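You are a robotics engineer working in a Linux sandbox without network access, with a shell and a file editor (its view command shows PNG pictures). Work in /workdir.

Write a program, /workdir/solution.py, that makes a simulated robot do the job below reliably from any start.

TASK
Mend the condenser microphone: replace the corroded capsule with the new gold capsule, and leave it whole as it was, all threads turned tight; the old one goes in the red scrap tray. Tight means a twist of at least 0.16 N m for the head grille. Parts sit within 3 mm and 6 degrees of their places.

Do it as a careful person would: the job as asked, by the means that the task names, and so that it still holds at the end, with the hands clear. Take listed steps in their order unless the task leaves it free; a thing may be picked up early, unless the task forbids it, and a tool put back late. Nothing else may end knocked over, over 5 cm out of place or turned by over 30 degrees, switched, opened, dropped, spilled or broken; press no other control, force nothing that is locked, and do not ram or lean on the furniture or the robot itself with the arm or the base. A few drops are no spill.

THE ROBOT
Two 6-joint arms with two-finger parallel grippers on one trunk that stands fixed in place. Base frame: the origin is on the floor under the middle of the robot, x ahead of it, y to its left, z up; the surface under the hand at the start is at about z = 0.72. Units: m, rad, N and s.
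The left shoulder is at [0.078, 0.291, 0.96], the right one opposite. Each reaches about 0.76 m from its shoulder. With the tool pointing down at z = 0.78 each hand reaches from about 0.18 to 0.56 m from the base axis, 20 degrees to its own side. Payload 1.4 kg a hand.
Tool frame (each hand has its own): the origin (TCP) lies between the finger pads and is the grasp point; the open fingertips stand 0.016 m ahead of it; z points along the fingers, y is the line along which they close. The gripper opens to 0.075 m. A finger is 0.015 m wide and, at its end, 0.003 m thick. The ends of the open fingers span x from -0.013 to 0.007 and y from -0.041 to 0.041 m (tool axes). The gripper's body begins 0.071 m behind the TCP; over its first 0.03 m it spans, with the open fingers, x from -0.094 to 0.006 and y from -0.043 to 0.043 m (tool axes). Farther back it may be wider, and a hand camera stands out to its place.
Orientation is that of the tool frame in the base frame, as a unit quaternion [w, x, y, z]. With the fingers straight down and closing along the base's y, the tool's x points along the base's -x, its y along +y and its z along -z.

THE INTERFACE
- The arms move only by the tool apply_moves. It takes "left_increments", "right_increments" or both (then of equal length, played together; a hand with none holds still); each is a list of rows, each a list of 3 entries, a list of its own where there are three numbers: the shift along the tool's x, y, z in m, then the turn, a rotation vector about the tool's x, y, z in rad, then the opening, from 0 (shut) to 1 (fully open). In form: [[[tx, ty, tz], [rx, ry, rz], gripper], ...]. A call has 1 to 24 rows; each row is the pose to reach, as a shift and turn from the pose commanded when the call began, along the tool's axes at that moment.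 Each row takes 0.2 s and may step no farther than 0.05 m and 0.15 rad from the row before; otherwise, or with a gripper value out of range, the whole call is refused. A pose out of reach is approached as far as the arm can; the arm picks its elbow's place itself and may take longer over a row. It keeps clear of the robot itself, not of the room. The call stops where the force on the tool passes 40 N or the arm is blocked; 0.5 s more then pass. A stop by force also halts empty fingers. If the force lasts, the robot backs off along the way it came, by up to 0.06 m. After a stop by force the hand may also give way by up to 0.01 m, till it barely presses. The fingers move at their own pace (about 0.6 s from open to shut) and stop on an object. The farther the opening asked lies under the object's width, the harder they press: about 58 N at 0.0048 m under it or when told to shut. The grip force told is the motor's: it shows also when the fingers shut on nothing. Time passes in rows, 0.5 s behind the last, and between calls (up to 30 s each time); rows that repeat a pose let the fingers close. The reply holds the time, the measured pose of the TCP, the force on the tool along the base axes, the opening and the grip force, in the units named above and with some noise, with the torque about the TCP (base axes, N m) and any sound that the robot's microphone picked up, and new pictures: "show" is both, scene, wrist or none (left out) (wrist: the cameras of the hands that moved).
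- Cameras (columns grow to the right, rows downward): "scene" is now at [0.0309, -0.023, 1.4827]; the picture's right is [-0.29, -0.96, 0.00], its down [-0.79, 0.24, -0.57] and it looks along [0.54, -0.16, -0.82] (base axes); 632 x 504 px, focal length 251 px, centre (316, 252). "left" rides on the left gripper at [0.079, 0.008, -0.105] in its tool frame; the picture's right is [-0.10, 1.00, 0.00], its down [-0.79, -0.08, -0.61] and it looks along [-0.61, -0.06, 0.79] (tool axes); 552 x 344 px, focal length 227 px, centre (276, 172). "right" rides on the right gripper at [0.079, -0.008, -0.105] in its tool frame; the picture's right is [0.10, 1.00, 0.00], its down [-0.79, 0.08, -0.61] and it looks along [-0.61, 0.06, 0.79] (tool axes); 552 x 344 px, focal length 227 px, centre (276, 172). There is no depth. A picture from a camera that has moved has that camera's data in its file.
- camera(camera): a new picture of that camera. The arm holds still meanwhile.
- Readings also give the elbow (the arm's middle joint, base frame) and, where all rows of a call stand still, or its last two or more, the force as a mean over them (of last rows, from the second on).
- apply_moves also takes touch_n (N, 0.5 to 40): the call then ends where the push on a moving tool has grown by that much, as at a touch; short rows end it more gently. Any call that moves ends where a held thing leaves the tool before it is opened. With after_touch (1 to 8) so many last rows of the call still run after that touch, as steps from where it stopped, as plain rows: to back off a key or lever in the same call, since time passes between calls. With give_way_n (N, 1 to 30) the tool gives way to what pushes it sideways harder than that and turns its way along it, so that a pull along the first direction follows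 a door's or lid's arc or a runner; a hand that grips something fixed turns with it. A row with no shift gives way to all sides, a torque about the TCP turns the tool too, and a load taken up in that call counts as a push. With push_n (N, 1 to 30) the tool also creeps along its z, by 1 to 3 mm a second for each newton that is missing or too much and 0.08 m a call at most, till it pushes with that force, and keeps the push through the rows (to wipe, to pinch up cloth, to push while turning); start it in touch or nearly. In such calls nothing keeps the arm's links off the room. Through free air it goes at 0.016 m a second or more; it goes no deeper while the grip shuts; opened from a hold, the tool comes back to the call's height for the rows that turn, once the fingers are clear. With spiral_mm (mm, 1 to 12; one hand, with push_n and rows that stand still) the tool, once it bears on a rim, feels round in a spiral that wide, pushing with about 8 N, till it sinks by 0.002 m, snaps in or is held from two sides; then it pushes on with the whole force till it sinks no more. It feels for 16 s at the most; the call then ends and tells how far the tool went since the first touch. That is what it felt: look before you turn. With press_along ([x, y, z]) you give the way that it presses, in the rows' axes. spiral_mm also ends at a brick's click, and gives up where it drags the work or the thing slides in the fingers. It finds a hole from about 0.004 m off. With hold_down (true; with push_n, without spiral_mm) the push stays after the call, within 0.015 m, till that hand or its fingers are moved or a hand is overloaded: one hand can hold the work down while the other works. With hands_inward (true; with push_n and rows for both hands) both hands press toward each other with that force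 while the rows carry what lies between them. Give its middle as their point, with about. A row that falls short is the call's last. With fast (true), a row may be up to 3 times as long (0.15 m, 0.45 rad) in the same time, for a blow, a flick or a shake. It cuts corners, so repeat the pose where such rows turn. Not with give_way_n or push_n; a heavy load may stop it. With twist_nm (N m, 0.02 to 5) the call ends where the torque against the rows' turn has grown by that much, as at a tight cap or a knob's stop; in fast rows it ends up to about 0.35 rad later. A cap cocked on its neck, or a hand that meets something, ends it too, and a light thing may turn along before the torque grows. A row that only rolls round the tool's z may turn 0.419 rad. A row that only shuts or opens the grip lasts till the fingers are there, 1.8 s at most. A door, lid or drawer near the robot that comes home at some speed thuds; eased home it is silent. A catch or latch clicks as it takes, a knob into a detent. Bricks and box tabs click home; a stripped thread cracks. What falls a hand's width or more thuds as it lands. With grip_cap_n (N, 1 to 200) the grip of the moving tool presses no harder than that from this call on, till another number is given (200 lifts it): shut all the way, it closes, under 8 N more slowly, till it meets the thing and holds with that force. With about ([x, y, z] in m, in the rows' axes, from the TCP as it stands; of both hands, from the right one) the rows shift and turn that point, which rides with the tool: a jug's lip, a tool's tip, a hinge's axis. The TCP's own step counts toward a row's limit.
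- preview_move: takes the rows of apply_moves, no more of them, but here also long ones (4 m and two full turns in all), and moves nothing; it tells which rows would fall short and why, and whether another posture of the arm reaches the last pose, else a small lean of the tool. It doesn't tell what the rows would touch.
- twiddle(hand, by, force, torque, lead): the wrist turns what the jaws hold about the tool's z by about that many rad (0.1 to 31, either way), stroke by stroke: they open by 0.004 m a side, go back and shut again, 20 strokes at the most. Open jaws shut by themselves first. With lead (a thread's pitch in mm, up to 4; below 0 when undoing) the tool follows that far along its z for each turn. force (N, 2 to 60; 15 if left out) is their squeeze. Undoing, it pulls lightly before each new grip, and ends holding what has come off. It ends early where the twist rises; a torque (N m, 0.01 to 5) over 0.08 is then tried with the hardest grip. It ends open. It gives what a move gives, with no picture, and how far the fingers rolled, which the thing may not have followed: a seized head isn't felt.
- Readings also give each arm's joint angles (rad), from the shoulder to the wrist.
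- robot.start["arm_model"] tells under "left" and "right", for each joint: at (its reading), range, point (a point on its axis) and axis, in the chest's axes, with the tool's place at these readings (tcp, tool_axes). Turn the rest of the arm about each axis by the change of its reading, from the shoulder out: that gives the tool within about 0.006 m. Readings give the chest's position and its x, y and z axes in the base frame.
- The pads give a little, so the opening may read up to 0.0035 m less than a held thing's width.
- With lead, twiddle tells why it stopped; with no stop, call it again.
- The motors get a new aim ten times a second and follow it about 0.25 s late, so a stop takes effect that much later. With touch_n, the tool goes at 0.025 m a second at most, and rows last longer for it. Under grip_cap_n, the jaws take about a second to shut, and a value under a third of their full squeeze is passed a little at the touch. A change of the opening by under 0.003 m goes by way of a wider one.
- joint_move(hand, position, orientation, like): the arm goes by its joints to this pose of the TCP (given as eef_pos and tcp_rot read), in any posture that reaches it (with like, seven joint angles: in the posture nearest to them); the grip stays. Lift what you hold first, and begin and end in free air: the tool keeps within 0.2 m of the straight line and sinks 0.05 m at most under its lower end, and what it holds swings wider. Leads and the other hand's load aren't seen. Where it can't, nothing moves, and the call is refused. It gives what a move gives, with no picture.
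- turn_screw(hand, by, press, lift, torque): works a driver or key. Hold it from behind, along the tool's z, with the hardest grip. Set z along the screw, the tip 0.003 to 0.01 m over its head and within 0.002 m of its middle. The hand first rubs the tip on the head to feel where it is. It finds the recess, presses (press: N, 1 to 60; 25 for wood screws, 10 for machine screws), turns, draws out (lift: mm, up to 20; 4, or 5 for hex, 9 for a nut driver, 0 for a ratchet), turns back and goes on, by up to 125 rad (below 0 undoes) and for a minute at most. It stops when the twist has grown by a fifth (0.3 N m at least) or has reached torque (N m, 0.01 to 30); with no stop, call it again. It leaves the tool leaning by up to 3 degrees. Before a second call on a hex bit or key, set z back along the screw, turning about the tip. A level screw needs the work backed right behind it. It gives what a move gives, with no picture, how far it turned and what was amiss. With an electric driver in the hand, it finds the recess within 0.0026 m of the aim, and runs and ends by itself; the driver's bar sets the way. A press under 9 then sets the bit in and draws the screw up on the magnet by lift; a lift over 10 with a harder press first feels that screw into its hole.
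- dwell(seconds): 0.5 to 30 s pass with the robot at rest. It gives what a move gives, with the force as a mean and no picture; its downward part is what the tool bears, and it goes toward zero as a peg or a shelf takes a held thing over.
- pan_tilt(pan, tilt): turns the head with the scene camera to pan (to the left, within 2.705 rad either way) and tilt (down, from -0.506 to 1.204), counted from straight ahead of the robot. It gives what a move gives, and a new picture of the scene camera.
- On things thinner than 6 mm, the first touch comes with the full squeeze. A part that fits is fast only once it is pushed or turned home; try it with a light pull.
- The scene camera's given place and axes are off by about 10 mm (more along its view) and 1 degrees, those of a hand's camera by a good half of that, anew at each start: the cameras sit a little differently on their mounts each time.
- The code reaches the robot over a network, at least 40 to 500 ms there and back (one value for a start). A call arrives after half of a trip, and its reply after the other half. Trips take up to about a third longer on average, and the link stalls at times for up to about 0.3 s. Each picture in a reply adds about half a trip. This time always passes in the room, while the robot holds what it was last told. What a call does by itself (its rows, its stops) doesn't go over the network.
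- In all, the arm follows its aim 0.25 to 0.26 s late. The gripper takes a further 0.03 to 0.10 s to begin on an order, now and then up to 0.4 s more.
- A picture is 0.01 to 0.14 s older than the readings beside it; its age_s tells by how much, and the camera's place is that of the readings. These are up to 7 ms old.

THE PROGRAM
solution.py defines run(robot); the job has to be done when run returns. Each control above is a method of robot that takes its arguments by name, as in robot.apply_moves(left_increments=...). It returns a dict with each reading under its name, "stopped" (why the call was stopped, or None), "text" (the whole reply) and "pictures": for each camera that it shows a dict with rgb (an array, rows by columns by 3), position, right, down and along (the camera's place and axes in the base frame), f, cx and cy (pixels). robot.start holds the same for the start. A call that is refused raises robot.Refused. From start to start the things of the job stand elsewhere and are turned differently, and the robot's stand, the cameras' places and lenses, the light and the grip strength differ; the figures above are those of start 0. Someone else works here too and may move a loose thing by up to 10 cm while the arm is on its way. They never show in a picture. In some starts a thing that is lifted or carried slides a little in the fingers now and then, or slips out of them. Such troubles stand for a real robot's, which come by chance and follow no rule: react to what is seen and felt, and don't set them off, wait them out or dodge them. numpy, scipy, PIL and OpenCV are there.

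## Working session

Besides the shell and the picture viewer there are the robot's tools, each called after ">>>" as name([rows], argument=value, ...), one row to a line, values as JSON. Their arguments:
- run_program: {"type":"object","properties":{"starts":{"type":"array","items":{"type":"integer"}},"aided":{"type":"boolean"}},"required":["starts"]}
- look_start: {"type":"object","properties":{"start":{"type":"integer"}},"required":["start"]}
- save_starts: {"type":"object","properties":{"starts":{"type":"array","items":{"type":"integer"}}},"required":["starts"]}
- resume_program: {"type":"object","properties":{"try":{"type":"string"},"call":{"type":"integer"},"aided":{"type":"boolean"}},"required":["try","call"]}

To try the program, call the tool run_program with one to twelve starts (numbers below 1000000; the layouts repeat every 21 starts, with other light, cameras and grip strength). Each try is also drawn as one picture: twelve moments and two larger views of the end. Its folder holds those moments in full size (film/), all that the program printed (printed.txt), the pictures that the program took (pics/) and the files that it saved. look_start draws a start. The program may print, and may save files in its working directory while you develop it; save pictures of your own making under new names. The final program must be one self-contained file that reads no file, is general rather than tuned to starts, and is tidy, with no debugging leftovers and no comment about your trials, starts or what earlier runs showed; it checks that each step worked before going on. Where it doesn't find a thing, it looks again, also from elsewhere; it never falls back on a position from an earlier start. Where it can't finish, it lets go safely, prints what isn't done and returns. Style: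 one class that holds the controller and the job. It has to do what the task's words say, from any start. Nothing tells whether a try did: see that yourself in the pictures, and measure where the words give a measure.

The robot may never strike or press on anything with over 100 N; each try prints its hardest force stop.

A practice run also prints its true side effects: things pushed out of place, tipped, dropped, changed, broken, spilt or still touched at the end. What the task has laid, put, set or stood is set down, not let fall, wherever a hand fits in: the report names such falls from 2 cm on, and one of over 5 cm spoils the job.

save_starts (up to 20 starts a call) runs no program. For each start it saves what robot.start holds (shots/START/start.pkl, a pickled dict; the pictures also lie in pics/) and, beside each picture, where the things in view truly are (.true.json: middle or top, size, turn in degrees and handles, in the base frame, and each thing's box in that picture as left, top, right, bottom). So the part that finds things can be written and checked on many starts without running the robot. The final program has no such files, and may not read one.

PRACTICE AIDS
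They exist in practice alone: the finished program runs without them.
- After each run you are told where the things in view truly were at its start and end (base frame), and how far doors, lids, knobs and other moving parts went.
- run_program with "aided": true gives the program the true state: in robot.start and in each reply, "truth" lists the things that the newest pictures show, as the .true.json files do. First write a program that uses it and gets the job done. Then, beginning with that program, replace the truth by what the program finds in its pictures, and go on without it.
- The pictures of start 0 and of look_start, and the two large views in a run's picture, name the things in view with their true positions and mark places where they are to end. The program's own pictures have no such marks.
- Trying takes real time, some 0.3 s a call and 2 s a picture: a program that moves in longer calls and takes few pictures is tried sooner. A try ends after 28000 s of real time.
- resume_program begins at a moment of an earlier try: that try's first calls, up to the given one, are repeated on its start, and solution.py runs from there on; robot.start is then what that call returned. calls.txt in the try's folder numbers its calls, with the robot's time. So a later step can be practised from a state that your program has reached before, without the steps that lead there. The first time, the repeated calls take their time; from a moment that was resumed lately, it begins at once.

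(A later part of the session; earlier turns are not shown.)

```bash
cd /workdir; cat sol/50_find.py
```

```text
    # ------------------------------------------------------------------ finding things

    def others(self, *these):
        return [thing for thing in self.things
                if thing.p is not None and thing.on not in ("hand", "lost") and all(thing is not one for one in these)]

    def riders(self, thing):
        return [other for other in self.others() if thing is self.mic and other.on in ("mic", "thread")]

    @staticmethod
    def stain(name, colour):
        """How well colours (relative to the table's) fit the name, from 0 to 1."""
        r, g, b = np.moveaxis(colour, -1, 0)
        yellow, red, light = (r - b) / (r + b + 0.2), (r - g) / (r + g + 0.2), (r + g + b) / 3
        if name == "gold":
            return ramp(yellow, 0.27, 0.42) * ramp(red, 0.28, 0.2)
        if name == "red":
            return ramp(red, 0.18, 0.28)
        if name == "dark":
            return ramp(light, 0.7, 0.5) * ramp(np.abs(yellow), 0.25, 0.15) * ramp(red, 0.2, 0.1)
        return ramp(light, 0.45, 0.6) * ramp(np.abs(yellow), 0.14, 0.08)

    def stain_map(self, name, views, height, others):
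        """The stain on the level plane at this height over the table, and how many views show each cell."""
        total, count = np.zeros(GRID.shape[:2]), np.zeros(GRID.shape[:2])
        for view in views:
            clear = (view.off_hand > 3).astype(np.uint8)
            for thing in others + view.load:
                skin = thing.p + thing.shape.skin @ thing.R.T
                if ((skin - view.p) @ view.R[:, 2]).min() > 0.02:
                    cv2.fillConvexPoly(clear, cv2.convexHull(self.project(view, skin).astype(np.int32)), 0)
            pixels = self.project(view, GRID + UP * (self.level + height))
            seen = self.sample(cv2.erode(clear, np.ones((5, 5), np.uint8)), pixels) > 0
            total += seen * self.stain(name, self.sample(view.colour, pixels))
            count += seen
        return total / np.maximum(count, 1), count

    def shows(self, view, spot, margin=8):
        pixel = self.project(view, spot)
        inside = np.all((pixel > margin) & (pixel < 2 * view.centre - margin))
        return inside and self.sample(view.off_hand, pixel[None])[0] > margin / 2

    def snap_to(self, guess, views, others, reach):
        """Slide a guess over the table onto its edges; returns the score."""
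        step = max(1.6 * min(np.linalg.norm(view.p - guess.p) / view.f for view in views), reach / 14)
        marks = np.arange(-reach, reach + step, step)
        shift, score = self.slide(guess, views, lattice(marks, marks, [0.0]), others)
        guess.p = guess.p + shift
        return score

    def search(self, thing, views, near=None):
        """The best match of a loose thing on the table, in any way that it can rest; None if it is not there."""
        others, guesses = self.others(thing, *self.riders(thing)), []
        wanted = self.table if near is None else np.linalg.norm(GRID - near * [1, 1, 0], axis=2) < 0.16
        for height, tilt, headings in thing.rests:
            share, count = self.stain_map(thing.stain, views, height + thing.heart, others)
            size = np.median(np.linalg.norm(thing.shape.skin[:, :2], axis=1)) / CELL / 2
            score = ndimage.gaussian_filter(share * count / (count + 0.15 * len(views)), size) * wanted
            peaks = np.argwhere((score == ndimage.maximum_filter(score, 9)) & (score > max(0.15, 0.5 * score.max())))
            for peak in sorted(map(tuple, peaks), key=lambda peak: -score[peak])[:4]:
                spot = GRID[peak] + UP * (self.level + height)
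                close = sorted((view for view in views if self.shows(view, spot)),
                               key=lambda view: np.linalg.norm(view.p - spot))[:5]
                for yaw in np.arange(headings if close else 0) * np.pi / 8:
                    guess = Record(shape=thing.shape, p=spot, R=turn(UP * yaw) @ turn(tilt), views=close)
                    guess.score = self.snap_to(guess, close, others, 4 * size * CELL)
                    guesses.append(guess)
        guesses.sort(key=lambda guess: -guess.score)
        fits = [self.fit(guess, guess.views, [0.01, 0.01, 0.001, 0.01, 0.01, 0.3], others) for guess in guesses[:6]]
        for fit in fits:
            pixels = [self.project(view, fit.p + UP * thing.heart + lattice(*[[-0.002, 0.002]] * 3)) for view in fit.views]
            stain = max(self.stain(thing.stain, self.sample(view.colour, spots)).max() for view, spots in zip(fit.views, pixels))
            fit.score = fit.support * (0.5 + 0.5 * stain)
        best = max(fits, key=lambda fit: fit.score, default=None)
        return best if best and best.score > 0.5 else None

    def search_tray(self, views):
        """Update the tray's place from as much of it as the views show; False if that is too little."""
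        share, count = self.stain_map("red", views, TRAY[2] / 2, self.others())
        evidence = ((2 * share - 1) * (count > 0)).astype(np.float32)
        marks, best = np.arange(-24, 25) * CELL, Record(score=0.25)
        drift = 0 if self.tray.p is None else 0.3 * np.linalg.norm(GRID - self.tray.p * [1, 1, 0], axis=2)
        for yaw in np.arange(24) * np.pi / 24:
            local = np.abs(lattice(marks, marks, [0.0]) @ turn(UP * yaw))
            inside = np.all(local < TRAY / 2 + 0.004, axis=1).reshape(len(marks), -1).astype(np.float32)
            score = cv2.GaussianBlur(cv2.filter2D(evidence, -1, inside / inside.sum()), (0, 0), 1.5) - drift
            if score.max() > best.score:
                best = Record(score=score.max(), p=GRID.reshape(-1, 3)[score.argmax()] + UP * self.level, R=turn(UP * yaw))
        if best.score > 0.25:
            self.tray.p, self.tray.R = best.p, best.R
        return best.score > 0.25

    def read_badge(self, view):
        """The heading of the microphone's front badge, if this view shows the whole of it."""
        angles = bearing(view.p - self.mic.p) + np.radians(np.arange(-70, 71))
        outward = np.c_[np.cos(angles), np.sin(angles), 0 * angles]
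        heights = np.array([0.049, 0.057, 0.0585, 0.069, 0.0705, 0.078])
        pixels = self.project(view, self.mic.p + (0.026 * outward[:, None] + heights[:, None] * UP) @ self.mic.R.T)
        light = self.sample(view.colour[..., 0], pixels)
        shade = light[:, 1:-1].mean(1) / (light[:, [0, -1]].mean(1) + 0.02)
        steps = np.gradient(ndimage.gaussian_filter1d(shade, 2))
        first = (steps[58:] - steps[:-58]).argmax()
        if self.sample(view.off_hand, pixels[first:first + 59]).min() < 3 or shade[first + 5:first + 54].mean() > 0.7:
            return None
        return angles[first + 29] if min(steps[first + 58], -steps[first]) > 0.015 else None

    def map_table(self, arm, views):
        """Note the table's extent and all that stands on it besides the things of the job."""
        share, count = self.stain_map("plain", views, 0.005, self.others())
        labels, _ = ndimage.label((share > 0.6) & (count > 0))
        plain = labels == np.bincount(labels.ravel())[1:].argmax() + 1
        extent = np.zeros(plain.shape, np.uint8)
        cv2.fillConvexPoly(extent, cv2.convexHull(np.argwhere(plain)[:, ::-1].astype(np.int32)), 1)
        self.table = extent > 0
        low = GRID[ndimage.binary_erosion(self.table, iterations=2) & (share < 0.35) & (count > 1)] + UP * (self.level + 0.018)
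        tall = arm.landmarks[np.all((arm.landmarks > (0.3, -0.5, self.level + 0.03)) & (arm.landmarks < (0.9, 0.6, 1.05)), axis=1)]
        tall = np.unique(np.round(tall / 0.01), axis=0) * 0.01
        tall = tall[cKDTree(tall).query(tall, 5)[0][:, -1] < 0.03] if len(tall) > 5 else tall
        tall = tall[np.linalg.norm((tall - self.mic.p)[:, :2], axis=1) > 0.06]
        margins = lattice([-0.015], [-0.04, 0, 0.04], [-0.03, 0.02])
        self.clutter = np.vstack([low, (tall[:, None] + margins).reshape(-1, 3)])
        for thing, radius in ((self.mic, 0.056), (self.gold, 0.026), (self.tray, 0.11)):
            if thing.p is not None:
                self.clutter = self.clutter[np.linalg.norm((self.clutter - thing.p)[:, :2], axis=1) > radius]

    # ------------------------------------------------------------------ keeping track

    def look(self, arm):
        view = self.develop(self.view_of(arm.side, self.play(arm, [arm.command], show="wrist")))
        if arm.load:
            self.gauge_hold(arm, view)
        return view

    @staticmethod
    def held(arm, p, R):
        """The hand's load with the tool at this pose."""
        return Record(shape=arm.load.shape, p=p + R @ arm.hold.p, R=R @ arm.hold.R)

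    def gauge_hold(self, arm, view):
        """Measure how the load lies in the fingers."""
        marks, fits = np.arange(-0.012, 0.0125, 0.001), []
        shifts = lattice(marks, [0.0], marks) @ view.tool_R.T
        slack, others = [0.004, 0.0007, 0.004, arm.load.play, 0.1, arm.load.play], self.others()
        for pitch in (None, 0.0, -0.12, 0.12, -0.3, 0.3):
            guess = self.held(arm, view.tool_p, view.tool_R)
            if pitch is not None:
                guess.R = turn(view.tool_R[:, 1] * pitch) @ guess.R
                guess.p = guess.p + self.slide(guess, [view], shifts, others)[0]
            fits.append(self.fit(guess, [view], slack, others, view.tool_R))
        best = max(fits, key=lambda fit: fit.support + 0.03 * (fit is fits[0]))
        if best.support > 0.5:
            arm.hold = Record(p=(best.p - view.tool_p) @ view.tool_R, R=view.tool_R.T @ best.R)
        arm.hold.support = best.support
        view.load = [self.held(arm, view.tool_p, view.tool_R)]

    def put(self, thing, fit, on="table"):
        """Note a thing's new pose; what sits on it goes along."""
        for rider in self.riders(thing):
            rider.p = rider.p + (fit.p - thing.p) + (fit.R - thing.R) @ UP * rider.seat
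        thing.p, thing.R, thing.on = fit.p, fit.R, on

    def track(self, thing, view):
        """Refit a thing that should be on the table at its known place; False if it is not."""
        guess, others = Record(**vars(thing)), self.others(thing)
        if thing is self.mic:
            guess.R = np.eye(3)
        slack = [0.005, 0.005, 0.002, 0.006, 0.006, 0.2]
        fits = [self.fit(guess, [view], slack, others)]
        self.snap_to(guess, [view], others, 0.012)
        best = max(fits + [self.fit(guess, [view], slack, others)], key=lambda fit: fit.support)
        if best.support > 0.55:
            self.put(thing, best)
        return best.support > 0.55

    def track_rider(self, thing, view):
        """Refit a thing that should sit on the microphone; False if it does not."""
        fits, others = [], self.others(thing)
        turns = [thing.R] + [turn(UP * yaw) for yaw in np.arange(0 if thing is self.grille else 8) * np.pi / 8]
        for R in turns:
            for drop in (0.0, 0.005) if thing is self.grille else (0.0,):
                guess = Record(shape=thing.shape, p=self.mic.p + self.mic.R[:, 2] * (thing.seat - drop),
                               R=self.mic.R @ turn(UP * bearing(R[:, 0])))
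                fits.append(self.fit(guess, [view], [0.0005, 0.0005, 0.003, 0.02, 0.02, 0.3], others))
        best = max(fits, key=lambda fit: fit.support + 0.03 * (fit is fits[0]))
        if best.support > 0.5:
            self.put(thing, best, thing.on if thing.on == "thread" else "mic")
        return best.support > 0.5

    def confirm(self, arm, thing):
        """Look at a thing and refit it; a setback if it is no longer where it was."""
        view = self.look(arm)
        base = self.mic if thing.on in ("mic", "thread") else thing
        if not self.track(base, view):
            fit = self.search(base, [view], near=base.p)
            if fit and fit.score > 0.65:
                self.put(base, fit)
            else:
                base.on = "lost"
            raise self.Setback(f"the {base.name} is not where it was")
        if base is not thing and not self.track_rider(thing, view):
            thing.on = "lost"
            raise self.Setback(f"the {thing.name} is not on the microphone")
        return view

    def lookouts(self, arm):
        """Look over the table from more and more places."""
        views = []
        for batch in LOOKOUTS:
            for index in batch:
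                self.go(arm, self.survey_joints(arm, *SURVEY[index]), FULL_OPEN)
                views.append(self.look(arm))
            yield views

    def lies_in_tray(self, views):
        share, count = self.stain_map("dark", views, 0.012, self.others(self.old))
        inside = np.all(np.abs((GRID - self.tray.p) @ self.tray.R)[..., :2] < TRAY[:2] / 2 - 0.012, axis=2)
        return (share * (count > 0))[inside].sum() * CELL ** 2 > 2e-4

    def find(self, thing):
        """Look for a thing whose place is no longer known."""
        arm = self.arm_in_use()
        for views in self.lookouts(arm):
            fit = self.search(thing, views)
            if fit and fit.score > (0.6 if len(views) < 9 else 0.5):
                return self.put(thing, fit)
            if thing is self.old and self.search_tray(views) and self.lies_in_tray(views):
                thing.on, thing.p, thing.home = "tray", None, True
                return
            if thing is not self.mic and any(self.track(self.mic, view) and self.track_rider(thing, view) for view in views):
                return
        raise self.Setback(f"the {thing.name} cannot be found")
```

```bash
cd /workdir; cat sol/60_plan.py
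```

```text
    # ------------------------------------------------------------------ planning

    def hand_points(self, arm, q, opening):
        """Spheres (middles and radii) that cover the hand, its camera and the forearm."""
        p, R, _, places = self.chain(arm, q + arm.offsets)
        finger = FINGER_WIRES + [0, opening / 2, 0]
        hand = np.vstack([finger, finger * [1, -1, 1], PALM_WIRES, np.linspace((0.02, 0, -0.12), arm.camera_at, 3)])
        links = np.vstack([places[3:], np.linspace(places[2], places[3], 5)])
        radii = np.r_[np.zeros(2 * len(finger)), np.full(len(PALM_WIRES), 0.006), 0.02, 0.02, 0.028, np.full(8, 0.045)]
        return np.vstack([p + hand @ R.T, links]) + arm.shift, radii

    def obstacles(self, arm, *ignored):
        clouds = [self.clutter] + [thing.p + thing.shape.skin @ thing.R.T for thing in self.others(*ignored)]
        if self.tray.p is not None:
            corners = np.array([(1, 1, 2), (1, -1, 2), (-1, -1, 2), (-1, 1, 2), (1, 1, 2)]) * TRAY / 2
            clouds += [self.tray.p + np.linspace(a, b, 20) @ self.tray.R.T for a, b in zip(corners, corners[1:])]
        clouds += [self.hand_points(other, self.park_joints(other), FULL_OPEN)[0] for other in self.arms.values() if other is not arm]
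        return cKDTree(np.vstack(clouds))

    def clearance(self, arm, q, opening, obstacles, loaded=False):
        """The least gaps of the hand (and its load) to the obstacles and to the table."""
        points, radii = self.hand_points(arm, q, opening)
        if loaded:
            load = self.held(arm, *self.pose(arm, q))
            points = np.vstack([points, load.p + load.shape.skin @ load.R.T])
            radii = np.r_[radii, np.zeros(len(load.shape.skin))]
        stand = np.max([points[:, 0] - 0.18, np.abs(points[:, 1]) - 0.45, points[:, 2] - 0.875], axis=0)
        gaps = np.minimum(obstacles.query(points, distance_upper_bound=0.08)[0], stand) - radii
        return min(gaps.min(), 0.035), (points[:, 2] - radii).min() - self.level

    def go(self, arm, goal, opening=None):
        """Travel to these joint readings by a route that keeps clear of everything."""
        obstacles, loaded = self.obstacles(arm), arm.load is not None
        width = arm.load.width if loaded else FULL_OPEN

        def room(q):
            return min(self.clearance(arm, q, width, obstacles, loaded))

        if room(self.joints(arm)) < 0.01:
            self.glide(arm, self.way_up(arm, self.joints(arm), 0.07)[1:])
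        start = self.joints(arm)
        hub = self.survey_joints(arm, *SURVEY[0])
        routes = [[goal]] + [[start - SHOULDER * a, goal - SHOULDER * b, goal] for a, b in
                             ((0, 0.12), (0.12, 0), (0.12, 0.12), (0.25, 0.25), (0.4, 0.4))]
        routes += [[start - SHOULDER * a, hub, goal - SHOULDER * a, goal] for a in (0, 0.15, 0.3)]
        enough, best = min(0.028, room(start) - 0.003, room(goal) - 0.003), (-1.0, None)
        for route in routes:
            gap = min(room(q) for a, b in zip([start] + route, route)
                      for q in np.linspace(a, b, 2 + int(np.abs(b - a).max() / 0.06)))
            best = max(best, (gap, route), key=lambda pair: pair[0])
            if gap > enough:
                break
        if best[0] < min(enough, 0.005):
            raise self.Trouble(f"no free way for the {arm.side} arm")
        grip = None if loaded or opening is None else opening / FULL_OPEN
        self.travel(arm, np.array(best[1]) + arm.droop, 0.028 if loaded else 0.035, grip=grip)

    def park_joints(self, arm):
        return self.survey_joints(arm, *SURVEY[-1])

    def arm_in_use(self):
        return next((arm for arm in self.arms.values() if arm.load), self.left)

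    def take_over(self, arm):
        """Make this the working arm: the other one parks, and this one is calibrated if need be."""
        for other in self.arms.values():
            if other is not arm and np.abs(other.command - self.park_joints(other)).max() > 0.1:
                self.go(other, self.park_joints(other))
        if not arm.calibrated:
            views = self.calibrate(arm)
            guess = self.search(self.mic, views, near=self.mic.p) or self.mic
            arm.shift = self.mic.p - self.fit(guess, views, [0.02] * 3 + [0.005] * 3, self.others(self.mic)).p
            arm.shift = np.clip(arm.shift, -0.04, 0.04)

    @staticmethod
    def tool_pose(p, R, hold):
        """The tool's pose that puts a thing, held like this, at p and R."""
        return p - R @ hold.R.T @ hold.p, R @ hold.R.T

    def awkwardness(self, arm, p, R):
        """A quick measure of how far a tool pose is from the arm's easy postures."""
        out = unit((p - arm.points[0]) * [1, 1, 0])
        side = cross(UP, out)
        lean, swing = np.arctan2(R[:, 2] @ out, -R[2, 2]), np.arcsin(np.clip(R[:, 2] @ side, -1, 1))
        roll = np.arctan2(R[:, 0] @ side, R[:, 1] @ side)
        wrist = np.linalg.norm(p + R @ [-0.044, 0, -0.166] - arm.points[0] - 0.04 * UP)
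        camera = (p + R @ arm.camera_at)[2] - self.level
        if abs(roll) > 2.15 or not -1.1 < lean < 1.7 or wrist > 0.62 or camera < 0.03:
            return np.inf
        return 0.2 * roll ** 2 + swing ** 2 + 0.6 * (lean - 0.35) ** 2

    def stance(self, arm, p, R, opening, obstacles):
        """The joint readings for a tool pose and the risk of working there; None if it cannot be taken."""
        q = self.solve(arm, p, R, margin=0.08)
        if q is None:
            return None
        gap, height = self.clearance(arm, q, opening, obstacles)
        if gap < 0.004 or height < 0.001:
            return None
        margin = np.minimum(q - arm.limits[:, 0], arm.limits[:, 1] - q).min()
        risk = 2 * ramp(gap, 0.02, 0.004) + 0.5 * ramp(height, 0.008, 0.001) + ramp(margin, 0.25, 0.08) + ramp(q[2], 0.8, 0.3)
        return Record(q=q, cost=risk + self.awkwardness(arm, p, R))

    def holds(self, thing):
        """The ways to hold a thing across its round outside: its pose in the tool's axes, and a cost."""
        if thing is self.grille:
            ways = [(spin, 0.0, lean, (-0.008, 0, depth), 0.5 * abs(lean - 0.3) + 30 * (depth + 0.008))
                    for spin in np.arange(16) * np.pi / 8 for lean in np.arange(-0.3, 2.8, 0.2) for depth in (-0.008, 0.004)]
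        else:
            ways = [(spin, tip, lean, (-0.002, 0, depth), 0.5 * abs(lean - 0.35) + 0.8 * abs(tip) + 80 * (depth - 0.006))
                    for spin in (np.pi / 2, -np.pi / 2) for tip in np.arange(-0.6, 0.7, 0.2)
                    for lean in np.arange(-0.4, 1.9, 0.15) for depth in (0.006, 0.012)]
        return [Record(p=np.array(spot), R=(turn([0, tip, 0]) @ tool_axes(spin, lean)).T, cost=cost)
                for spin, tip, lean, spot, cost in ways]

    def best_goal(self, arm, thing, hold, goals, obstacles, limit=np.inf):
        """The cheapest of the poses offered by goals() at which the thing can be let go from this hold."""
        options, best = [], None
        for cost, p, R in goals(arm, thing, hold):
            tool = self.tool_pose(p, R, hold)
            options.append((cost + self.awkwardness(arm, *tool), cost, tool, p, R))
        for estimate, cost, tool, p, R in sorted(options, key=lambda option: option[0]):
            if estimate >= limit:
                break
            stance = self.stance(arm, *tool, min(thing.opening, thing.width + 0.016), obstacles)
            if stance and stance.cost + cost < limit:
                limit = stance.cost + cost
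                best = Record(q=stance.q, p=p, R=R, cost=limit)
        return best

    def plan(self, arm, thing, goals, pose=None):
        """The best hold by which the arm can take the thing (from this pose, if given) to a goal, or None."""
        pose, obstacles = pose or thing, self.obstacles(arm, thing)
        options = [(hold.cost + self.awkwardness(arm, *self.tool_pose(pose.p, pose.R, hold)), hold) for hold in self.holds(thing)]
        best, limit = None, 12.0
        for estimate, hold in sorted(options, key=lambda option: option[0]):
            if estimate >= limit:
                break
            stance = self.stance(arm, *self.tool_pose(pose.p, pose.R, hold), thing.opening, obstacles)
            goal = stance and self.best_goal(arm, thing, hold, goals, obstacles, limit - stance.cost - hold.cost)
            if goal:
                limit = goal.cost + stance.cost + hold.cost
                best = Record(arm=arm, hold=hold, cost=limit)
        return best

    def free_spots(self, thing, middle, count):
        """Bare places of the table near middle, each with a cost, that leave room round the other things."""
        spots = GRID[::5, ::5][ndimage.binary_erosion(self.table, iterations=15)[::5, ::5]] + UP * self.level
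        points = self.obstacles(self.left, thing).data
        room = cKDTree(points[points[:, 2] < self.level + 0.1, :2]).query(spots[:, :2])[0]
        cost = 4 * np.linalg.norm((spots - middle)[:, :2], axis=1) + 2 * ramp(room, 0.11, 0.05)
        if self.gold.on == "table" and thing is not self.gold:
            cost += 2 * ramp(np.linalg.norm((spots - self.gold.p)[:, :2], axis=1), 0.22, 0.08)
        cost[room < 0.05], chosen = np.inf, []
        while len(chosen) < count and np.isfinite(cost.min()):
            chosen.append((cost.min(), spots[cost.argmin()]))
            cost[np.linalg.norm(spots - chosen[-1][1], axis=1) < 0.06] = np.inf
        return chosen

    def rest_poses(self, thing, middle, count):
        return [(cost + 2 * kind, spot + UP * height, turn(UP * yaw) @ turn(tilt))
                for cost, spot in self.free_spots(thing, middle, count)
                for kind, (height, tilt, _) in enumerate(thing.rests[:2]) for yaw in np.arange(16) * np.pi / 8]

    def plan_halfway(self, thing, goals, arms):
        """A first move onto a bare place of the table, from which one of the arms can go on to a goal."""
        for first in arms:
            for second in arms:
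                middle = np.array([0.38, 0.45 * (first.points[0, 1] + second.points[0, 1]), 0])
                poses = sorted(self.rest_poses(thing, middle, 3)[::2], key=lambda pose: pose[0])
                for pose in poses:
                    def there(*_, pose=pose):
                        return [pose]
                    plan = self.plan(first, thing, there)
                    if plan and self.plan(second, thing, goals, Record(p=pose[1], R=pose[2])):
                        return plan, there
        raise self.Trouble(f"no way to bring the {thing.name} to its place")

    def aside(self, arm, thing, _):
        return self.rest_poses(thing, np.array([0.38, 0.5 * arm.points[0, 1], 0]), 8)

    def in_tray(self, arm, thing, hold):
        """Poses that lay a capsule down in the tray, the more tipped over the better."""
        out, poses = unit((self.tray.p - arm.points[0]) * [1, 1, 0]), []
        for nearer, swing, lean in lattice([0.0, 0.015], [0.0, -0.7, 0.7], [-0.2, 0.0, 0.25, 0.5, 0.7]):
            R = tool_axes(bearing(out) + swing, lean) @ hold.R
            spot = self.tray.p - nearer * out + UP * (0.004 - (thing.shape.skin @ R[2]).min())
            poses.append((30 * nearer + 2 * ramp(R[2, 2], 0.72, 1.0), spot, R))
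        return poses

    def in_socket(self, _, thing, hold):
        """The capsule seated, either face to the front."""
        hidden = 3 * ramp(hold.R[0, 2], 0.0, 0.3)
        return [(hidden, self.mic.p + self.mic.R[:, 2] * thing.seat, turn(UP * (self.facing + side))) for side in (np.pi / 2, -np.pi / 2)]

    def on_boss(self, _, thing, hold):
        return [(0.0, self.mic.p + self.mic.R[:, 2] * thing.seat, turn(UP * yaw)) for yaw in np.arange(16) * np.pi / 8]
```

```bash
cd /workdir; cat sol/70_job.py
```

```text
    # ------------------------------------------------------------------ picking and placing

    def miss(self, arm, q):
        """How far the tool is from where these joint readings would put it."""
        return self.pose(arm, q)[0] - self.pose(arm)[0]

    def come_down(self, arm, q, rise, pivot=np.zeros(3)):
        """Glide straight down to these readings from about rise above them."""
        self.glide(arm, self.way_up(arm, q, rise, pivot)[::-1])

    def lift(self, arm, rise):
        pivot = arm.hold.p if arm.load else np.zeros(3)
        self.glide(arm, self.way_up(arm, self.joints(arm), rise, pivot)[1:])

    def reach_for(self, arm, thing, hold):
        q = self.solve(arm, *self.tool_pose(thing.p, thing.R, hold))
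        if q is None:
            raise self.Setback(f"the {thing.name} is out of reach")
        return q

    def grasp(self, arm, thing):
        self.set_grip(arm, 0, thing.squeeze)
        if abs(self.state[arm.side + "_width"] - thing.width) > 0.004:
            self.set_grip(arm, thing.opening)
            raise self.Setback(f"the fingers did not close on the {thing.name}")

    def take(self, arm, thing):
        """Note that the thing is now in the hand."""
        p, R = self.pose(arm)
        arm.hold = Record(p=(thing.p - p) @ R, R=R.T @ thing.R)
        arm.load, thing.on = thing, "hand"

    def let_go(self, arm, on, width):
        thing, pose = arm.load, self.held(arm, *self.pose(arm))
        thing.p, thing.R, thing.on, arm.load = pose.p, pose.R, on, None
        self.set_grip(arm, width)

    def pick(self, arm, thing, hold):
        rise = 0.075 if thing is self.grille else 0.06
        self.go(arm, self.way_up(arm, self.reach_for(arm, thing, hold), rise)[-1], thing.opening)
        self.confirm(arm, thing)
        self.come_down(arm, self.reach_for(arm, thing, hold), rise)
        for _ in range(3):
            view = self.confirm(arm, thing)
            q = self.reach_for(arm, thing, hold)
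            if np.linalg.norm(self.miss(arm, q) @ view.tool_R * [0.7, 1, 0.7]) < 0.0015:
                break
            self.settle(arm, q, 0.0015, 2)
        if thing is self.old and thing.on == "mic":
            self.note_facing(view)
        self.grasp(arm, thing)
        self.take(arm, thing)
        self.lift(arm, rise)
        self.look(arm)

    def bring(self, thing, goals, finish):
        """One leg of bringing a thing to one of its goals; finish(arm, goals) puts it there."""
        if thing.on != "hand":
            arms = list(self.arms.values()) if thing is self.old else [self.left]
            plan = next(filter(None, (self.plan(arm, thing, goals) for arm in arms)), None)
            if plan is None:
                (plan, goals), finish = self.plan_halfway(thing, goals, arms), self.set_down
            self.take_over(plan.arm)
            self.pick(plan.arm, thing, plan.hold)
        arm = self.arm_in_use()
        if not self.best_goal(arm, thing, arm.hold, goals, self.obstacles(arm)):
            goals, finish = self.aside, self.set_down
        finish(arm, goals)

    def goal_for(self, arm, goals):
        goal = self.best_goal(arm, arm.load, arm.hold, goals, self.obstacles(arm))
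        if goal is None:
            raise self.Setback(f"the {arm.load.name} cannot be put down as it is held")
        return goal

    def hover(self, arm, goals, rise):
        self.go(arm, self.way_up(arm, self.goal_for(arm, goals).q, rise, arm.hold.p)[-1])

    def land(self, arm, goals, on):
        """Lower the load until it rests, let go and rise."""
        goal = self.goal_for(arm, goals)
        self.come_down(arm, self.way_up(arm, goal.q, 0.008)[-1], 0.045, arm.hold.p)
        self.look(arm)
        load = self.held(arm, *self.pose(arm))
        gap = (load.p + load.shape.skin @ load.R.T)[:, 2].min() - (goal.p + load.shape.skin @ goal.R.T)[:, 2].min()
        self.lower(arm, max(gap, 0) + 0.004)
        self.let_go(arm, on, min(arm.load.opening, arm.load.width + 0.02))
        self.lift(arm, 0.075)

    def set_down(self, arm, goals):
        thing = arm.load
        self.hover(arm, goals, 0.055)
        self.land(arm, goals, "table")
        thing.R = turn(UP * bearing(thing.R[:, 0])) if thing.R[2, 2] > 0.98 else thing.R
        self.confirm(arm, thing)

    def scrap(self, arm, goals):
        self.hover(arm, goals, 0.07)
        before = self.tray.p
        if not self.search_tray([self.look(arm)]) or np.linalg.norm(self.tray.p - before) > 0.025:
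            if not any(self.search_tray(views) for views in self.lookouts(arm)):
                raise self.Trouble("the scrap tray cannot be found")
            raise self.Setback("the scrap tray is not where it was")
        self.land(arm, goals, "lost")
        self.set_grip(arm, FULL_OPEN)
        if self.lies_in_tray([self.look(arm)]):
            self.old.on, self.old.p, self.old.home = "tray", None, True

    # ------------------------------------------------------------------ fitting parts to the microphone

    def note_facing(self, view):
        """Keep the old capsule's heading for the new one, and where the badge is beside it."""
        self.facing, self.badge = bearing(self.old.R[:, 1]), self.read_badge(view)

    def follow_badge(self, view):
        badge = self.read_badge(view)
        if badge is not None and self.badge is not None and abs(wrap(badge - self.badge)) > 0.06:
            self.facing, self.badge = self.facing + wrap(badge - self.badge), badge

    def off_axis(self, arm, q=None):
        """Where the foot of the load is in the microphone's own axes."""
        load = self.held(arm, *self.pose(arm, q))
        return (load.p + load.R[:, 2] * load.shape.skin[:, 2].min() - self.mic.p) @ self.mic.R

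    def entry_joints(self, arm, goals, entry):
        """The readings at which the load, lined up, has its foot at the height entry."""
        goal, foot = self.goal_for(arm, goals), arm.load.shape.skin[:, 2].min()
        p = self.mic.p + self.mic.R[:, 2] * entry - goal.R[:, 2] * foot
        q = self.solve(arm, *self.tool_pose(p, goal.R, arm.hold), goal.q)
        return goal.q if q is None else q

    def entry_miss(self, arm, entry):
        """By how much the foot would miss the axis if the shoulder alone lowered it to the height entry."""
        q = self.joints(arm)
        for _ in range(3):
            q[1] += (self.off_axis(arm, q)[2] - entry) / self.lever(arm, q)
        return self.off_axis(arm, q)[:2]

    def trim(self, arm, entry):
        """Take out the last of the miss with the wrist alone."""
        wrist = np.array([0, 0, 0, 1, 1, 0])
        for _ in range(4):
            miss, q = self.entry_miss(arm, entry), self.joints(arm)
            if np.linalg.norm(miss) < 0.0005:
                break
            steps = np.array([(self.off_axis(arm, q + 0.001 * np.eye(6)[k]) - self.off_axis(arm, q)) / 0.001 for k in (1, 3, 4)])
            change = np.linalg.solve(steps.T, -np.r_[miss, 0.0])
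            self.shake_in(arm, arm.command + np.r_[0, 0, 0, 0.8 * change[1:], 0], wrist)

    def line_up(self, arm, goals, entry):
        """Hold the load a little over the height entry, so that the shoulder will lower it onto the axis."""
        for _ in range(3):
            q = self.entry_joints(arm, goals, entry)
            self.settle(arm, q - SHOULDER * 0.006 / self.lever(arm, q), 0.002, 2)
            self.follow_badge(self.confirm(arm, self.mic))
            twist = rotvec_of(self.held(arm, *self.pose(arm)).R.T @ self.goal_for(arm, goals).R)
            if (np.linalg.norm(self.entry_miss(arm, entry)) < 0.003 and self.off_axis(arm)[2] > entry + 0.002
                    and np.linalg.norm(twist * [1, 1, arm.load is not self.grille]) < 0.03):
                break
        if arm.hold.support < 0.5:
            raise self.Setback(f"the {arm.load.name} cannot be made out in the fingers")
        self.trim(arm, entry)

    def enter(self, arm, goals, entry, home):
        """Lower the load's foot past the height entry, down to home at least."""
        for _ in range(4):
            self.line_up(arm, goals, entry)
            self.lower(arm, self.off_axis(arm)[2] - home + 0.004)
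            if self.off_axis(arm)[2] > home:
                self.wiggle(arm)
            self.confirm(arm, self.mic)
            foot = self.off_axis(arm)
            if foot[2] < home and np.linalg.norm(foot[:2]) < 0.002:
                return
            self.lift(arm, 0.008)
        raise self.Setback(f"the {arm.load.name} does not go into its place")

    def approach_mic(self, arm, goals, rise, entry):
        self.hover(arm, goals, rise)
        self.follow_badge(self.confirm(arm, self.mic))
        q = self.way_up(arm, self.entry_joints(arm, goals, entry), 0.008)[-1]
        self.come_down(arm, q, rise - 0.015, arm.hold.p)

    def plug_in(self, arm, goals):
        socket = BODY[-1][3]
        self.approach_mic(arm, goals, 0.045, socket)
        self.enter(arm, goals, socket, socket - 0.003)
        self.heard = ""
        for force in (4, 7, 10):
            if "snap" not in self.heard:
                self.press(arm, force)
        self.relax(arm)
        self.let_go(arm, "mic", self.gold.opening)
        self.lift(arm, 0.05)
        self.confirm(arm, self.gold)
        turned = wrap(bearing(self.gold.R[:, 1]) - self.facing, np.pi)
        height = (self.gold.p - self.mic.p) @ self.mic.R[:, 2]
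        self.gold.home = self.heard.endswith("snap") and abs(turned) < 0.06 and height < CAPSULE_SEAT + 0.002
        if not self.gold.home:
            raise self.Setback("the gold capsule is not seated true")

    def put_on(self, arm, goals):
        self.heard = ""
        self.approach_mic(arm, goals, 0.075, BOSS_TOP)
        self.enter(arm, goals, BOSS_TOP, BOSS_TOP - 0.0003)
        self.relax(arm)
        self.let_go(arm, "mic", FULL_OPEN)
        self.lift(arm, 0.075)
        if "pop" in self.heard:
            self.gold.home = False
            raise self.Setback("the gold capsule came loose")

    # ------------------------------------------------------------------ the thread

    def turning_joints(self, arm):
        """The readings, at no roll, that put the wrist's roll axis on the microphone's."""
        R = tool_axes(bearing(self.mic.p - arm.points[0]))
        q = self.solve(arm, self.mic.p + self.mic.R[:, 2] * GRILLE_SEAT - R @ ROLL_AXIS, R)
        if q is None:
            raise self.Trouble("the microphone stands out of reach")
        return q * (1 - ROLL)

    def straddle(self, arm):
        """Bring the open fingers down round the grille on the microphone; returns the command for it."""
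        self.take_over(arm)
        self.go(arm, self.way_up(arm, self.turning_joints(arm), 0.075, ROLL_AXIS)[-1], FULL_OPEN)
        self.confirm(arm, self.mic)
        self.come_down(arm, self.turning_joints(arm), 0.075, ROLL_AXIS)
        self.confirm(arm, self.mic)
        self.settle(arm, self.turning_joints(arm))
        return arm.command * (1 - ROLL)

    def roll(self, arm, base, angle, **options):
        """Turn the wrist alone, to this angle."""
        count = 1 + int(abs(angle - arm.command[5]) / (0.4 if options.get("fast") else 0.138))
        return self.play(arm, np.linspace(arm.command, base + ROLL * angle, count + 1)[1:], **options)

    def regrip(self, arm, base, angle):
        if arm.grip < 1:
            self.set_grip(arm, FULL_OPEN)
        self.roll(arm, base, angle, fast=True)
        self.grasp(arm, self.grille)

    def comes_free(self, arm):
        """Pull lightly on the grille, and tell whether it follows."""
        rest, height = arm.command, self.pose(arm)[0][2]
        self.glide(arm, self.way_up(arm, self.joints(arm), 0.014, ROLL_AXIS, 0.005)[1:])
        if self.pose(arm)[0][2] > height + 0.007:
            return True
        self.play(arm, [rest] * 2)
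        return False

    def unscrew(self):
        arm = self.left
        base = self.straddle(arm)
        for stroke in range(10):
            self.regrip(arm, base, -1.9)
            if stroke >= 5:
                self.roll(arm, base, 0.0)
                if self.comes_free(arm):
                    break
            self.roll(arm, base, 1.9)
        else:
            self.set_grip(arm, FULL_OPEN)
            raise self.Trouble("the grille does not come off")
        p, R = self.pose(arm)
        self.mic.shape = self.make_shape(BODY)
        self.grille.p, self.grille.R = p + R @ ROLL_AXIS - UP * 0.005, np.eye(3)
        self.take(arm, self.grille)
        self.lift(arm, 0.068)
        for capsule in (self.old, self.gold):
            if capsule.on == "mic" and capsule.p is None:
                capsule.p = self.mic.p + UP * capsule.seat
        self.confirm(arm, self.old if self.old.on == "mic" else self.mic)

    def screw_down(self):
        arm = self.left
        base = self.straddle(arm)
        self.grille.on = "thread"
        for _ in range(9):
            self.regrip(arm, base, 1.65)
            if self.roll(arm, base, -1.65, twist_nm=0.25)["stopped"]:
                break
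        else:
            self.set_grip(arm, FULL_OPEN)
            self.grille.on = "mic"
            raise self.Setback("the grille's thread does not take")
        twist = self.tighten(arm, base)
        self.set_grip(arm, FULL_OPEN)
        self.roll(arm, base, 0.0, fast=True)
        self.lift(arm, 0.075)
        self.confirm(arm, self.grille)
        gap = (self.grille.p - self.mic.p) @ self.mic.R[:, 2] - GRILLE_SEAT
        self.grille.home = twist > 0.25 and gap < 0.0015
        if not self.grille.home:
            raise self.Setback("the grille is not tight on its seat")

    def tighten(self, arm, base):
        """Wind the wrist's spring up against the grille in small steps; returns the twist that it bears."""
        twist = 0.0
        for _ in range(6):
            self.play(arm, [base + ROLL * (self.joints(arm)[5] - 0.095)] * 3)
            twist = STIFFNESS[5] * (self.joints(arm)[5] - arm.command[5] - FRICTION[5])
            if twist > 0.33:
                break
        self.play(arm, [base + ROLL * self.joints(arm)[5]] * 2)
        return twist

    # ------------------------------------------------------------------ the job

    def survey(self):
        right = self.arms["right"]
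        self.travel(right, self.park_joints(right))
        views = self.calibrate(self.left)
        for rise in (0.0, -0.01, 0.01):
            self.level = TABLE + rise
            guess = self.search(self.mic, views)
            if guess:
                break
        else:
            raise self.Trouble("the microphone cannot be found")
        self.put(self.mic, self.fit(guess, guess.views, [0.01] * 3 + [0.005] * 3))
        self.level = self.mic.p[2]
        guess = self.search(self.gold, views)
        if guess:
            self.put(self.gold, guess)
        if not self.search_tray(views):
            raise self.Trouble("the scrap tray cannot be found")
        self.map_table(self.left, views)

    def advance(self):
        """Do what the job needs next."""
        lost = [thing for thing in self.things if thing.on == "lost"]
        if lost and (lost[0] is self.mic or not self.arm_in_use().load):
            self.take_over(self.arm_in_use())
            self.find(lost[0])
        elif self.gold.home and self.grille.on in ("mic", "thread"):
            self.screw_down()
        elif self.gold.home:
            self.bring(self.grille, self.on_boss, self.put_on)
        elif self.grille.on == "thread":
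            self.unscrew()
        elif self.grille.on in ("hand", "mic"):
            self.bring(self.grille, self.aside, self.set_down)
        elif not self.old.home:
            self.bring(self.old, self.in_tray, self.scrap)
        else:
            self.bring(self.gold, self.in_socket, self.plug_in)

    def stand_clear(self):
        for arm in self.arms.values():
            if arm.load:
                self.set_down(arm, self.aside)
            if arm.calibrated:
                self.set_grip(arm, FULL_OPEN)
                self.go(arm, self.park_joints(arm))

    def mend(self):
        try:
            self.survey()
            for _ in range(24):
                try:
                    self.advance()
                except self.Setback as setback:
                    print(f"Trying again: {setback}.")
                if self.grille.home:
                    break
        except (self.Trouble, self.robot.Refused) as trouble:
            print(f"Giving up: {trouble}.")
        try:
            self.stand_clear()
        except (self.Trouble, self.robot.Refused) as trouble:
            print(f"The hands could not be parked: {trouble}.")
        for thing, task in ((self.old, "in the scrap tray"), (self.gold, "seated"), (self.grille, "screwed back on tight")):
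            print(f"The {thing.name} is {task}." if thing.home else f"Not done: the {thing.name} is not {task}.")
```

```bash
cd /workdir; cat dev/devkit.py dev/mk.sh dev/res.py dev/load.py dev/data.py dev/x8.py; echo ------; cat tmp/t7.py; echo -----; cat tmp/t8.py; ls runs | tail -20
```

```text
import pickle, time
np.set_printoptions(precision=4,suppress=True,linewidth=220)
class Dev(MicrophoneMender):
    def __init__(s,robot):
        s.base=RESUME['call'] if 'RESUME' in globals() else 0; s.log=[['start',{},robot.start,None]]; s.out=open('dev.txt','w'); s.notes=[]
        if s.base:
            s.robot=Record(start=pickle.loads(RESUME['start'])); s.state=robot.start
            MicrophoneMender.__init__(s,s.robot); s.robot=robot; s.state=robot.start
            for h,d in pickle.loads(RESUME['arms']).items(): s.arms[h].__dict__.update(d)
            s.__dict__.update(pickle.loads(RESUME['more']))
        else: super().__init__(robot)
    def snap(s):
        import copy
        s.log[-1][3]=copy.deepcopy(dict(arms={h:a.__dict__ for h,a in s.arms.items()},more={k:v for k,v in s.__dict__.items() if k not in ('robot','state','arms','log','out','notes','base') and not k.startswith('_')}))
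    def say(s,*a): print(f'[{s.base+len(s.log)-1} t={s.state["time"]:.0f}]',*a,file=s.out); s.out.flush()
    def call(s,name,**k):
        s.snap()
        r=super().call(name,**k)
        s.log.append([name,k,r,None])
        x=[l for l in r['text'].split('\n') if not l.startswith(('left_','right_','chest','head pan','time')) and l.strip() and 'picture' not in l.lower() and 'joints allow' not in l]
        if x: s.say('  >',name,' | '.join(x)[:300])
        return r
    def rep(s,arm,tag='',target=None):
        h=arm.side; r=s.state; p,R=s.pose(arm)
        s.say(tag,'p',p,'' if target is None else ('miss',((p-target)*1000).round(1)),'z',R[:,2].round(3),'dq',((arm.command-s.joints(arm))*1000).round().astype(int),'roll',round(s.joints(arm)[5],3),'F',r[h+'_contact_force'],'T',r[h+'_torque'],'w',r[h+'_width'],'g',r[h+'_gripper_force'])
    def truth(s,name):
        for _,_,r,_ in reversed(s.log):
            for t in r.get('truth',[]) or []:
                if t['name']==name and 'centre' in t: return t
    def tr(s,cam='scene',names=('body','grille','d capsule')):
        r=s.call('camera',camera=cam)
        s.say('   T',' ; '.join(f"{t['name']} {t['centre']} y{t['yaw']} t{t['tilt']}" for t in r.get('truth',[]) if 'centre' in t and any(n in t['name'] for n in names)))
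        return r
    def save(s): s.snap(); pickle.dump(s.base,open('base.pkl','wb')); pickle.dump(s.log,open('log.pkl','wb')); pickle.dump(s.notes,open('notes.pkl','wb'))
    def cal(s,arm):
        v=s.calibrate(arm); s.say('CAL',arm.side,len(v),(arm.offsets*57.3).round(2),arm.camera_at,rotvec_of(arm.camera_axes)); return v
def run(robot):
    s=Dev(robot)
    try: experiment(s)
    except Exception:
        import traceback; s.say(traceback.format_exc()); print('EXC')
    finally: s.save()
#!/bin/bash
cd /workdir; cat sol/*.py dev/devkit.py "$@" > solution.py; python -c "import ast;ast.parse(open('solution.py').read())"
# usage: res.py RUN CALL  -> tmp/resume.py
import sys,pickle,os,numpy as np
run,n=sys.argv[1],int(sys.argv[2])
L=pickle.load(open(f'{run}/log.pkl','rb')); base=pickle.load(open(f'{run}/base.pkl','rb')) if os.path.exists(f'{run}/base.pkl') else None
if base is None: st=dict(arms=L[n][3],more={}); st['arms']['left']['grip']=1.0
else: st=L[n-base][3]
s0=pickle.load(open('shots/0/start.pkl','rb'))
for p in s0['pictures'].values(): p['rgb']=None
open('tmp/resume.py','w').write(f"\nRESUME=dict(call={n},start={pickle.dumps(s0)!r},arms={pickle.dumps(st['arms'])!r},more={pickle.dumps(st['more'])!r})\n")
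if base is None:
    import sys; sys.path.insert(0,'dev')
    s0=L[0][2]
    for p in s0['pictures'].values(): p['rgb']=None
    open('tmp/resume.py','w').write(f"\nRESUME=dict(call={n},start={pickle.dumps(s0)!r},arms={pickle.dumps(st['arms'])!r},more={pickle.dumps(st['more'])!r})\n")
import glob,types,sys,pickle,numpy as np
np.set_printoptions(precision=4,suppress=True,linewidth=200)
src=''.join(open(f).read() for f in sorted(glob.glob('/workdir/sol/*.py')))
open('/workdir/tmp/built.py','w').write(src)
exec(compile(src,'/workdir/tmp/built.py','exec'))
def offline(start):
    return MicrophoneMender(Record(start=start))
import sys; sys.path.insert(0,'dev')
from load import *
import viz,copy
def getrun(run):
    L=pickle.load(open(f'runs/{run}/log.pkl','rb')); base=pickle.load(open(f'runs/{run}/base.pkl','rb')) if __import__('os').path.exists(f'runs/{run}/base.pkl') else 0
    return L,base
def views_of(run,cam='left',arms=None):
    L,base=getrun(run)
    s0=pickle.load(open('shots/0/start.pkl','rb')); m=offline(s0)
    snap=arms or L[-1][3]; snap=snap.get('arms',snap)
    for h,d in snap.items(): m.arms[h].__dict__.update(d)
    out={}
    for i,x in enumerate(L):
        if 'left_eef_pos' in x[2]: last=x[2]
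        if cam in (x[2].get('pictures') or {}) and 'last' in dir():
            v=m.view_of(cam,{**last,**x[2]}); v.truth={t['name']:t for t in x[2].get('truth',[]) or [] if 'centre' in t}; v.n=i+base; out[i+base]=v
    return m,out
def up(view,sc,box=None,gamma=0.8):
    im=np.clip(255*(view.rgb[...,::-1]/255.)**gamma,0,255).astype(np.uint8)
    return cv2.resize(im,None,fx=sc,fy=sc,interpolation=cv2.INTER_CUBIC)
def cut(im,uv,half,sc,label=''):
    u,v=(np.array(uv)*sc).astype(int); h=int(half*sc)
    im=cv2.copyMakeBorder(im,h,h,h,h,cv2.BORDER_CONSTANT); u=np.clip(u,0,im.shape[1]-2*h); v=np.clip(v,0,im.shape[0]-2*h)
    c=np.ascontiguousarray(im[v:v+2*h,u:u+2*h][::-1,::-1]); cv2.putText(c,str(label),(3,14),0,0.5,(0,255,0),1); return c
def Rz(a): return turn([0,0,a])
def draw(m,v,things,sc=4,gamma=0.7,res=False):
    im=up(v,sc,gamma=gamma)
    for t in things:
        e=m.outline(v,t,[o for o in things if o is not t])
        if not len(e.points): continue
        px=m.project(v,t.p+e.points@t.R.T); off,cl=m.find_edges(v,e,px,2)
        ok=(cl>0.5)&(np.abs(off)<1.2)
        viz.dots(im,px[ok],sc,(0,255,0),1); viz.dots(im,px[~ok],sc,(255,0,255),1)
    return im
def experiment(s):
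    L,Rt=s.arms['left'],s.arms['right']
    s.travel(Rt,s.survey_joints(Rt,0.25,0.42,0.98,0.0,0.2))
    t=time.process_time(); s.cal(L); s.say('cpu',time.process_time()-t)
    s.tr()
------
import sys; sys.path.insert(0,'dev')
from sv import *
import time
def sv2(r):
    m,V=views_of(r[5:]); V=[v for k,v in V.items() if k>0]; L=m.left
    L.droop=np.zeros(6); L.white=m.table_colour(V); T={}
    for v in V: m.develop(v); T.update(v.truth)
    L.landmarks=pickle.load(open(f'tmp/lm_{r[9:]}.pkl','rb'))
    g=m.search(m.mic,V); m.put(m.mic,m.fit(g,g.views,[.01]*3+[.005]*3)); m.level=m.mic.p[2]
    m.put(m.gold,m.search(m.gold,V)); m.search_tray(V); m.map_table(L,V)
    return m,V,T
def desc(m,arm,p,R):
    out=unit((p-arm.points[0])*[1,1,0]); side=cross(UP,out)
    return f'lean{np.arctan2(R[:,2]@out,-R[2,2]):.2f} sw{R[:,2]@side:.2f} roll{np.arctan2(R[:,0]@side,R[:,1]@side):.2f}'
def show(m,tag,thing,goals):
    t=time.time(); pl=None
    for arm in m.arms.values():
        pl=m.plan(arm,thing,goals)
        if pl: break
    if not pl: print('  ',tag,'NONE',round(time.time()-t,1)); return
    g=m.best_goal(arm,thing,pl.hold,goals,m.obstacles(arm,thing))
    print('  ',tag,arm.side,f'cost {pl.cost:.2f} t{time.time()-t:.1f} hold',pl.hold.p[2],'up',pl.hold.R[:,2].round(2),'pick',desc(m,arm,*m.tool_pose(thing.p,thing.R,pl.hold)),'put',desc(m,arm,*m.tool_pose(g.p,g.R,pl.hold)),g.p.round(3),'tilt',round(np.arccos(min(1,g.R[2,2])),2)); return g
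if __name__=='__main__':
  for r in SV[:10]:
    m,V,T=sv2(r); L=m.left; print(r,L.white,m.mic.p,m.gold.p)
    q=m.turning_joints(L); w=m.way_up(L,q,0.075,ROLL_AXIS); print('   turn',q,'hover',w[-1],desc(m,L,*m.pose(L,w[-1])))
    m.mic.shape=m.make_shape(BODY); m.facing=np.radians(T['microphone body']['yaw']+90)
    m.old.p=m.mic.p+UP*CAPSULE_SEAT; m.old.R=Rz(m.facing-np.pi/2)
    p,R=m.pose(L,q); hold=Record(p=ROLL_AXIS,R=R.T); t=time.time()
    g=m.best_goal(L,m.grille,hold,m.aside,m.obstacles(L)); print('   aside',g.p,g.cost,desc(m,L,*m.pose(L,g.q)),round(time.time()-t,1))
    m.grille.p,m.grille.R,m.grille.on=g.p,g.R,'table'
    show(m,'old',m.old,m.in_tray); m.old.p=None
    show(m,'gold',m.gold,m.in_socket); m.gold.p=m.mic.p+UP*CAPSULE_SEAT; m.gold.on='mic'
    show(m,'grille',m.grille,m.on_boss)
-----
import sys; sys.path.insert(0,'tmp')
from t7 import *
m,V,T=sv2(SV[6]); L=m.left
m.mic.shape=m.make_shape(BODY); m.facing=np.radians(T['microphone body']['yaw']+90)
print(m.gold.p,m.gold.R,m.level); ob=m.obstacles(L,m.gold)
for h in m.holds(m.gold):
    p,R=m.tool_pose(m.gold.p,m.gold.R,h); a=m.awkwardness(L,p,R)
    if np.isfinite(a) and h.p[2]>0.01:
        q=m.solve(L,p,R,margin=0.08)
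        if q is not None:
            c=m.clearance(L,q,0.054,ob)
            if c[1]>-0.002:
                g=m.best_goal(L,m.gold,h,m.in_socket,ob)
                print(h.R[:,2].round(2),desc(m,L,p,R),np.round(c,4),g and g.cost)
011_start2
012_start2
013_start2
014_start2
015_start2
016_start2
017_start2
018_start2
019_start0
019_start1
019_start10
019_start14
019_start15
019_start19
019_start20
019_start26
019_start27
019_start3
019_start5
019_start6
```

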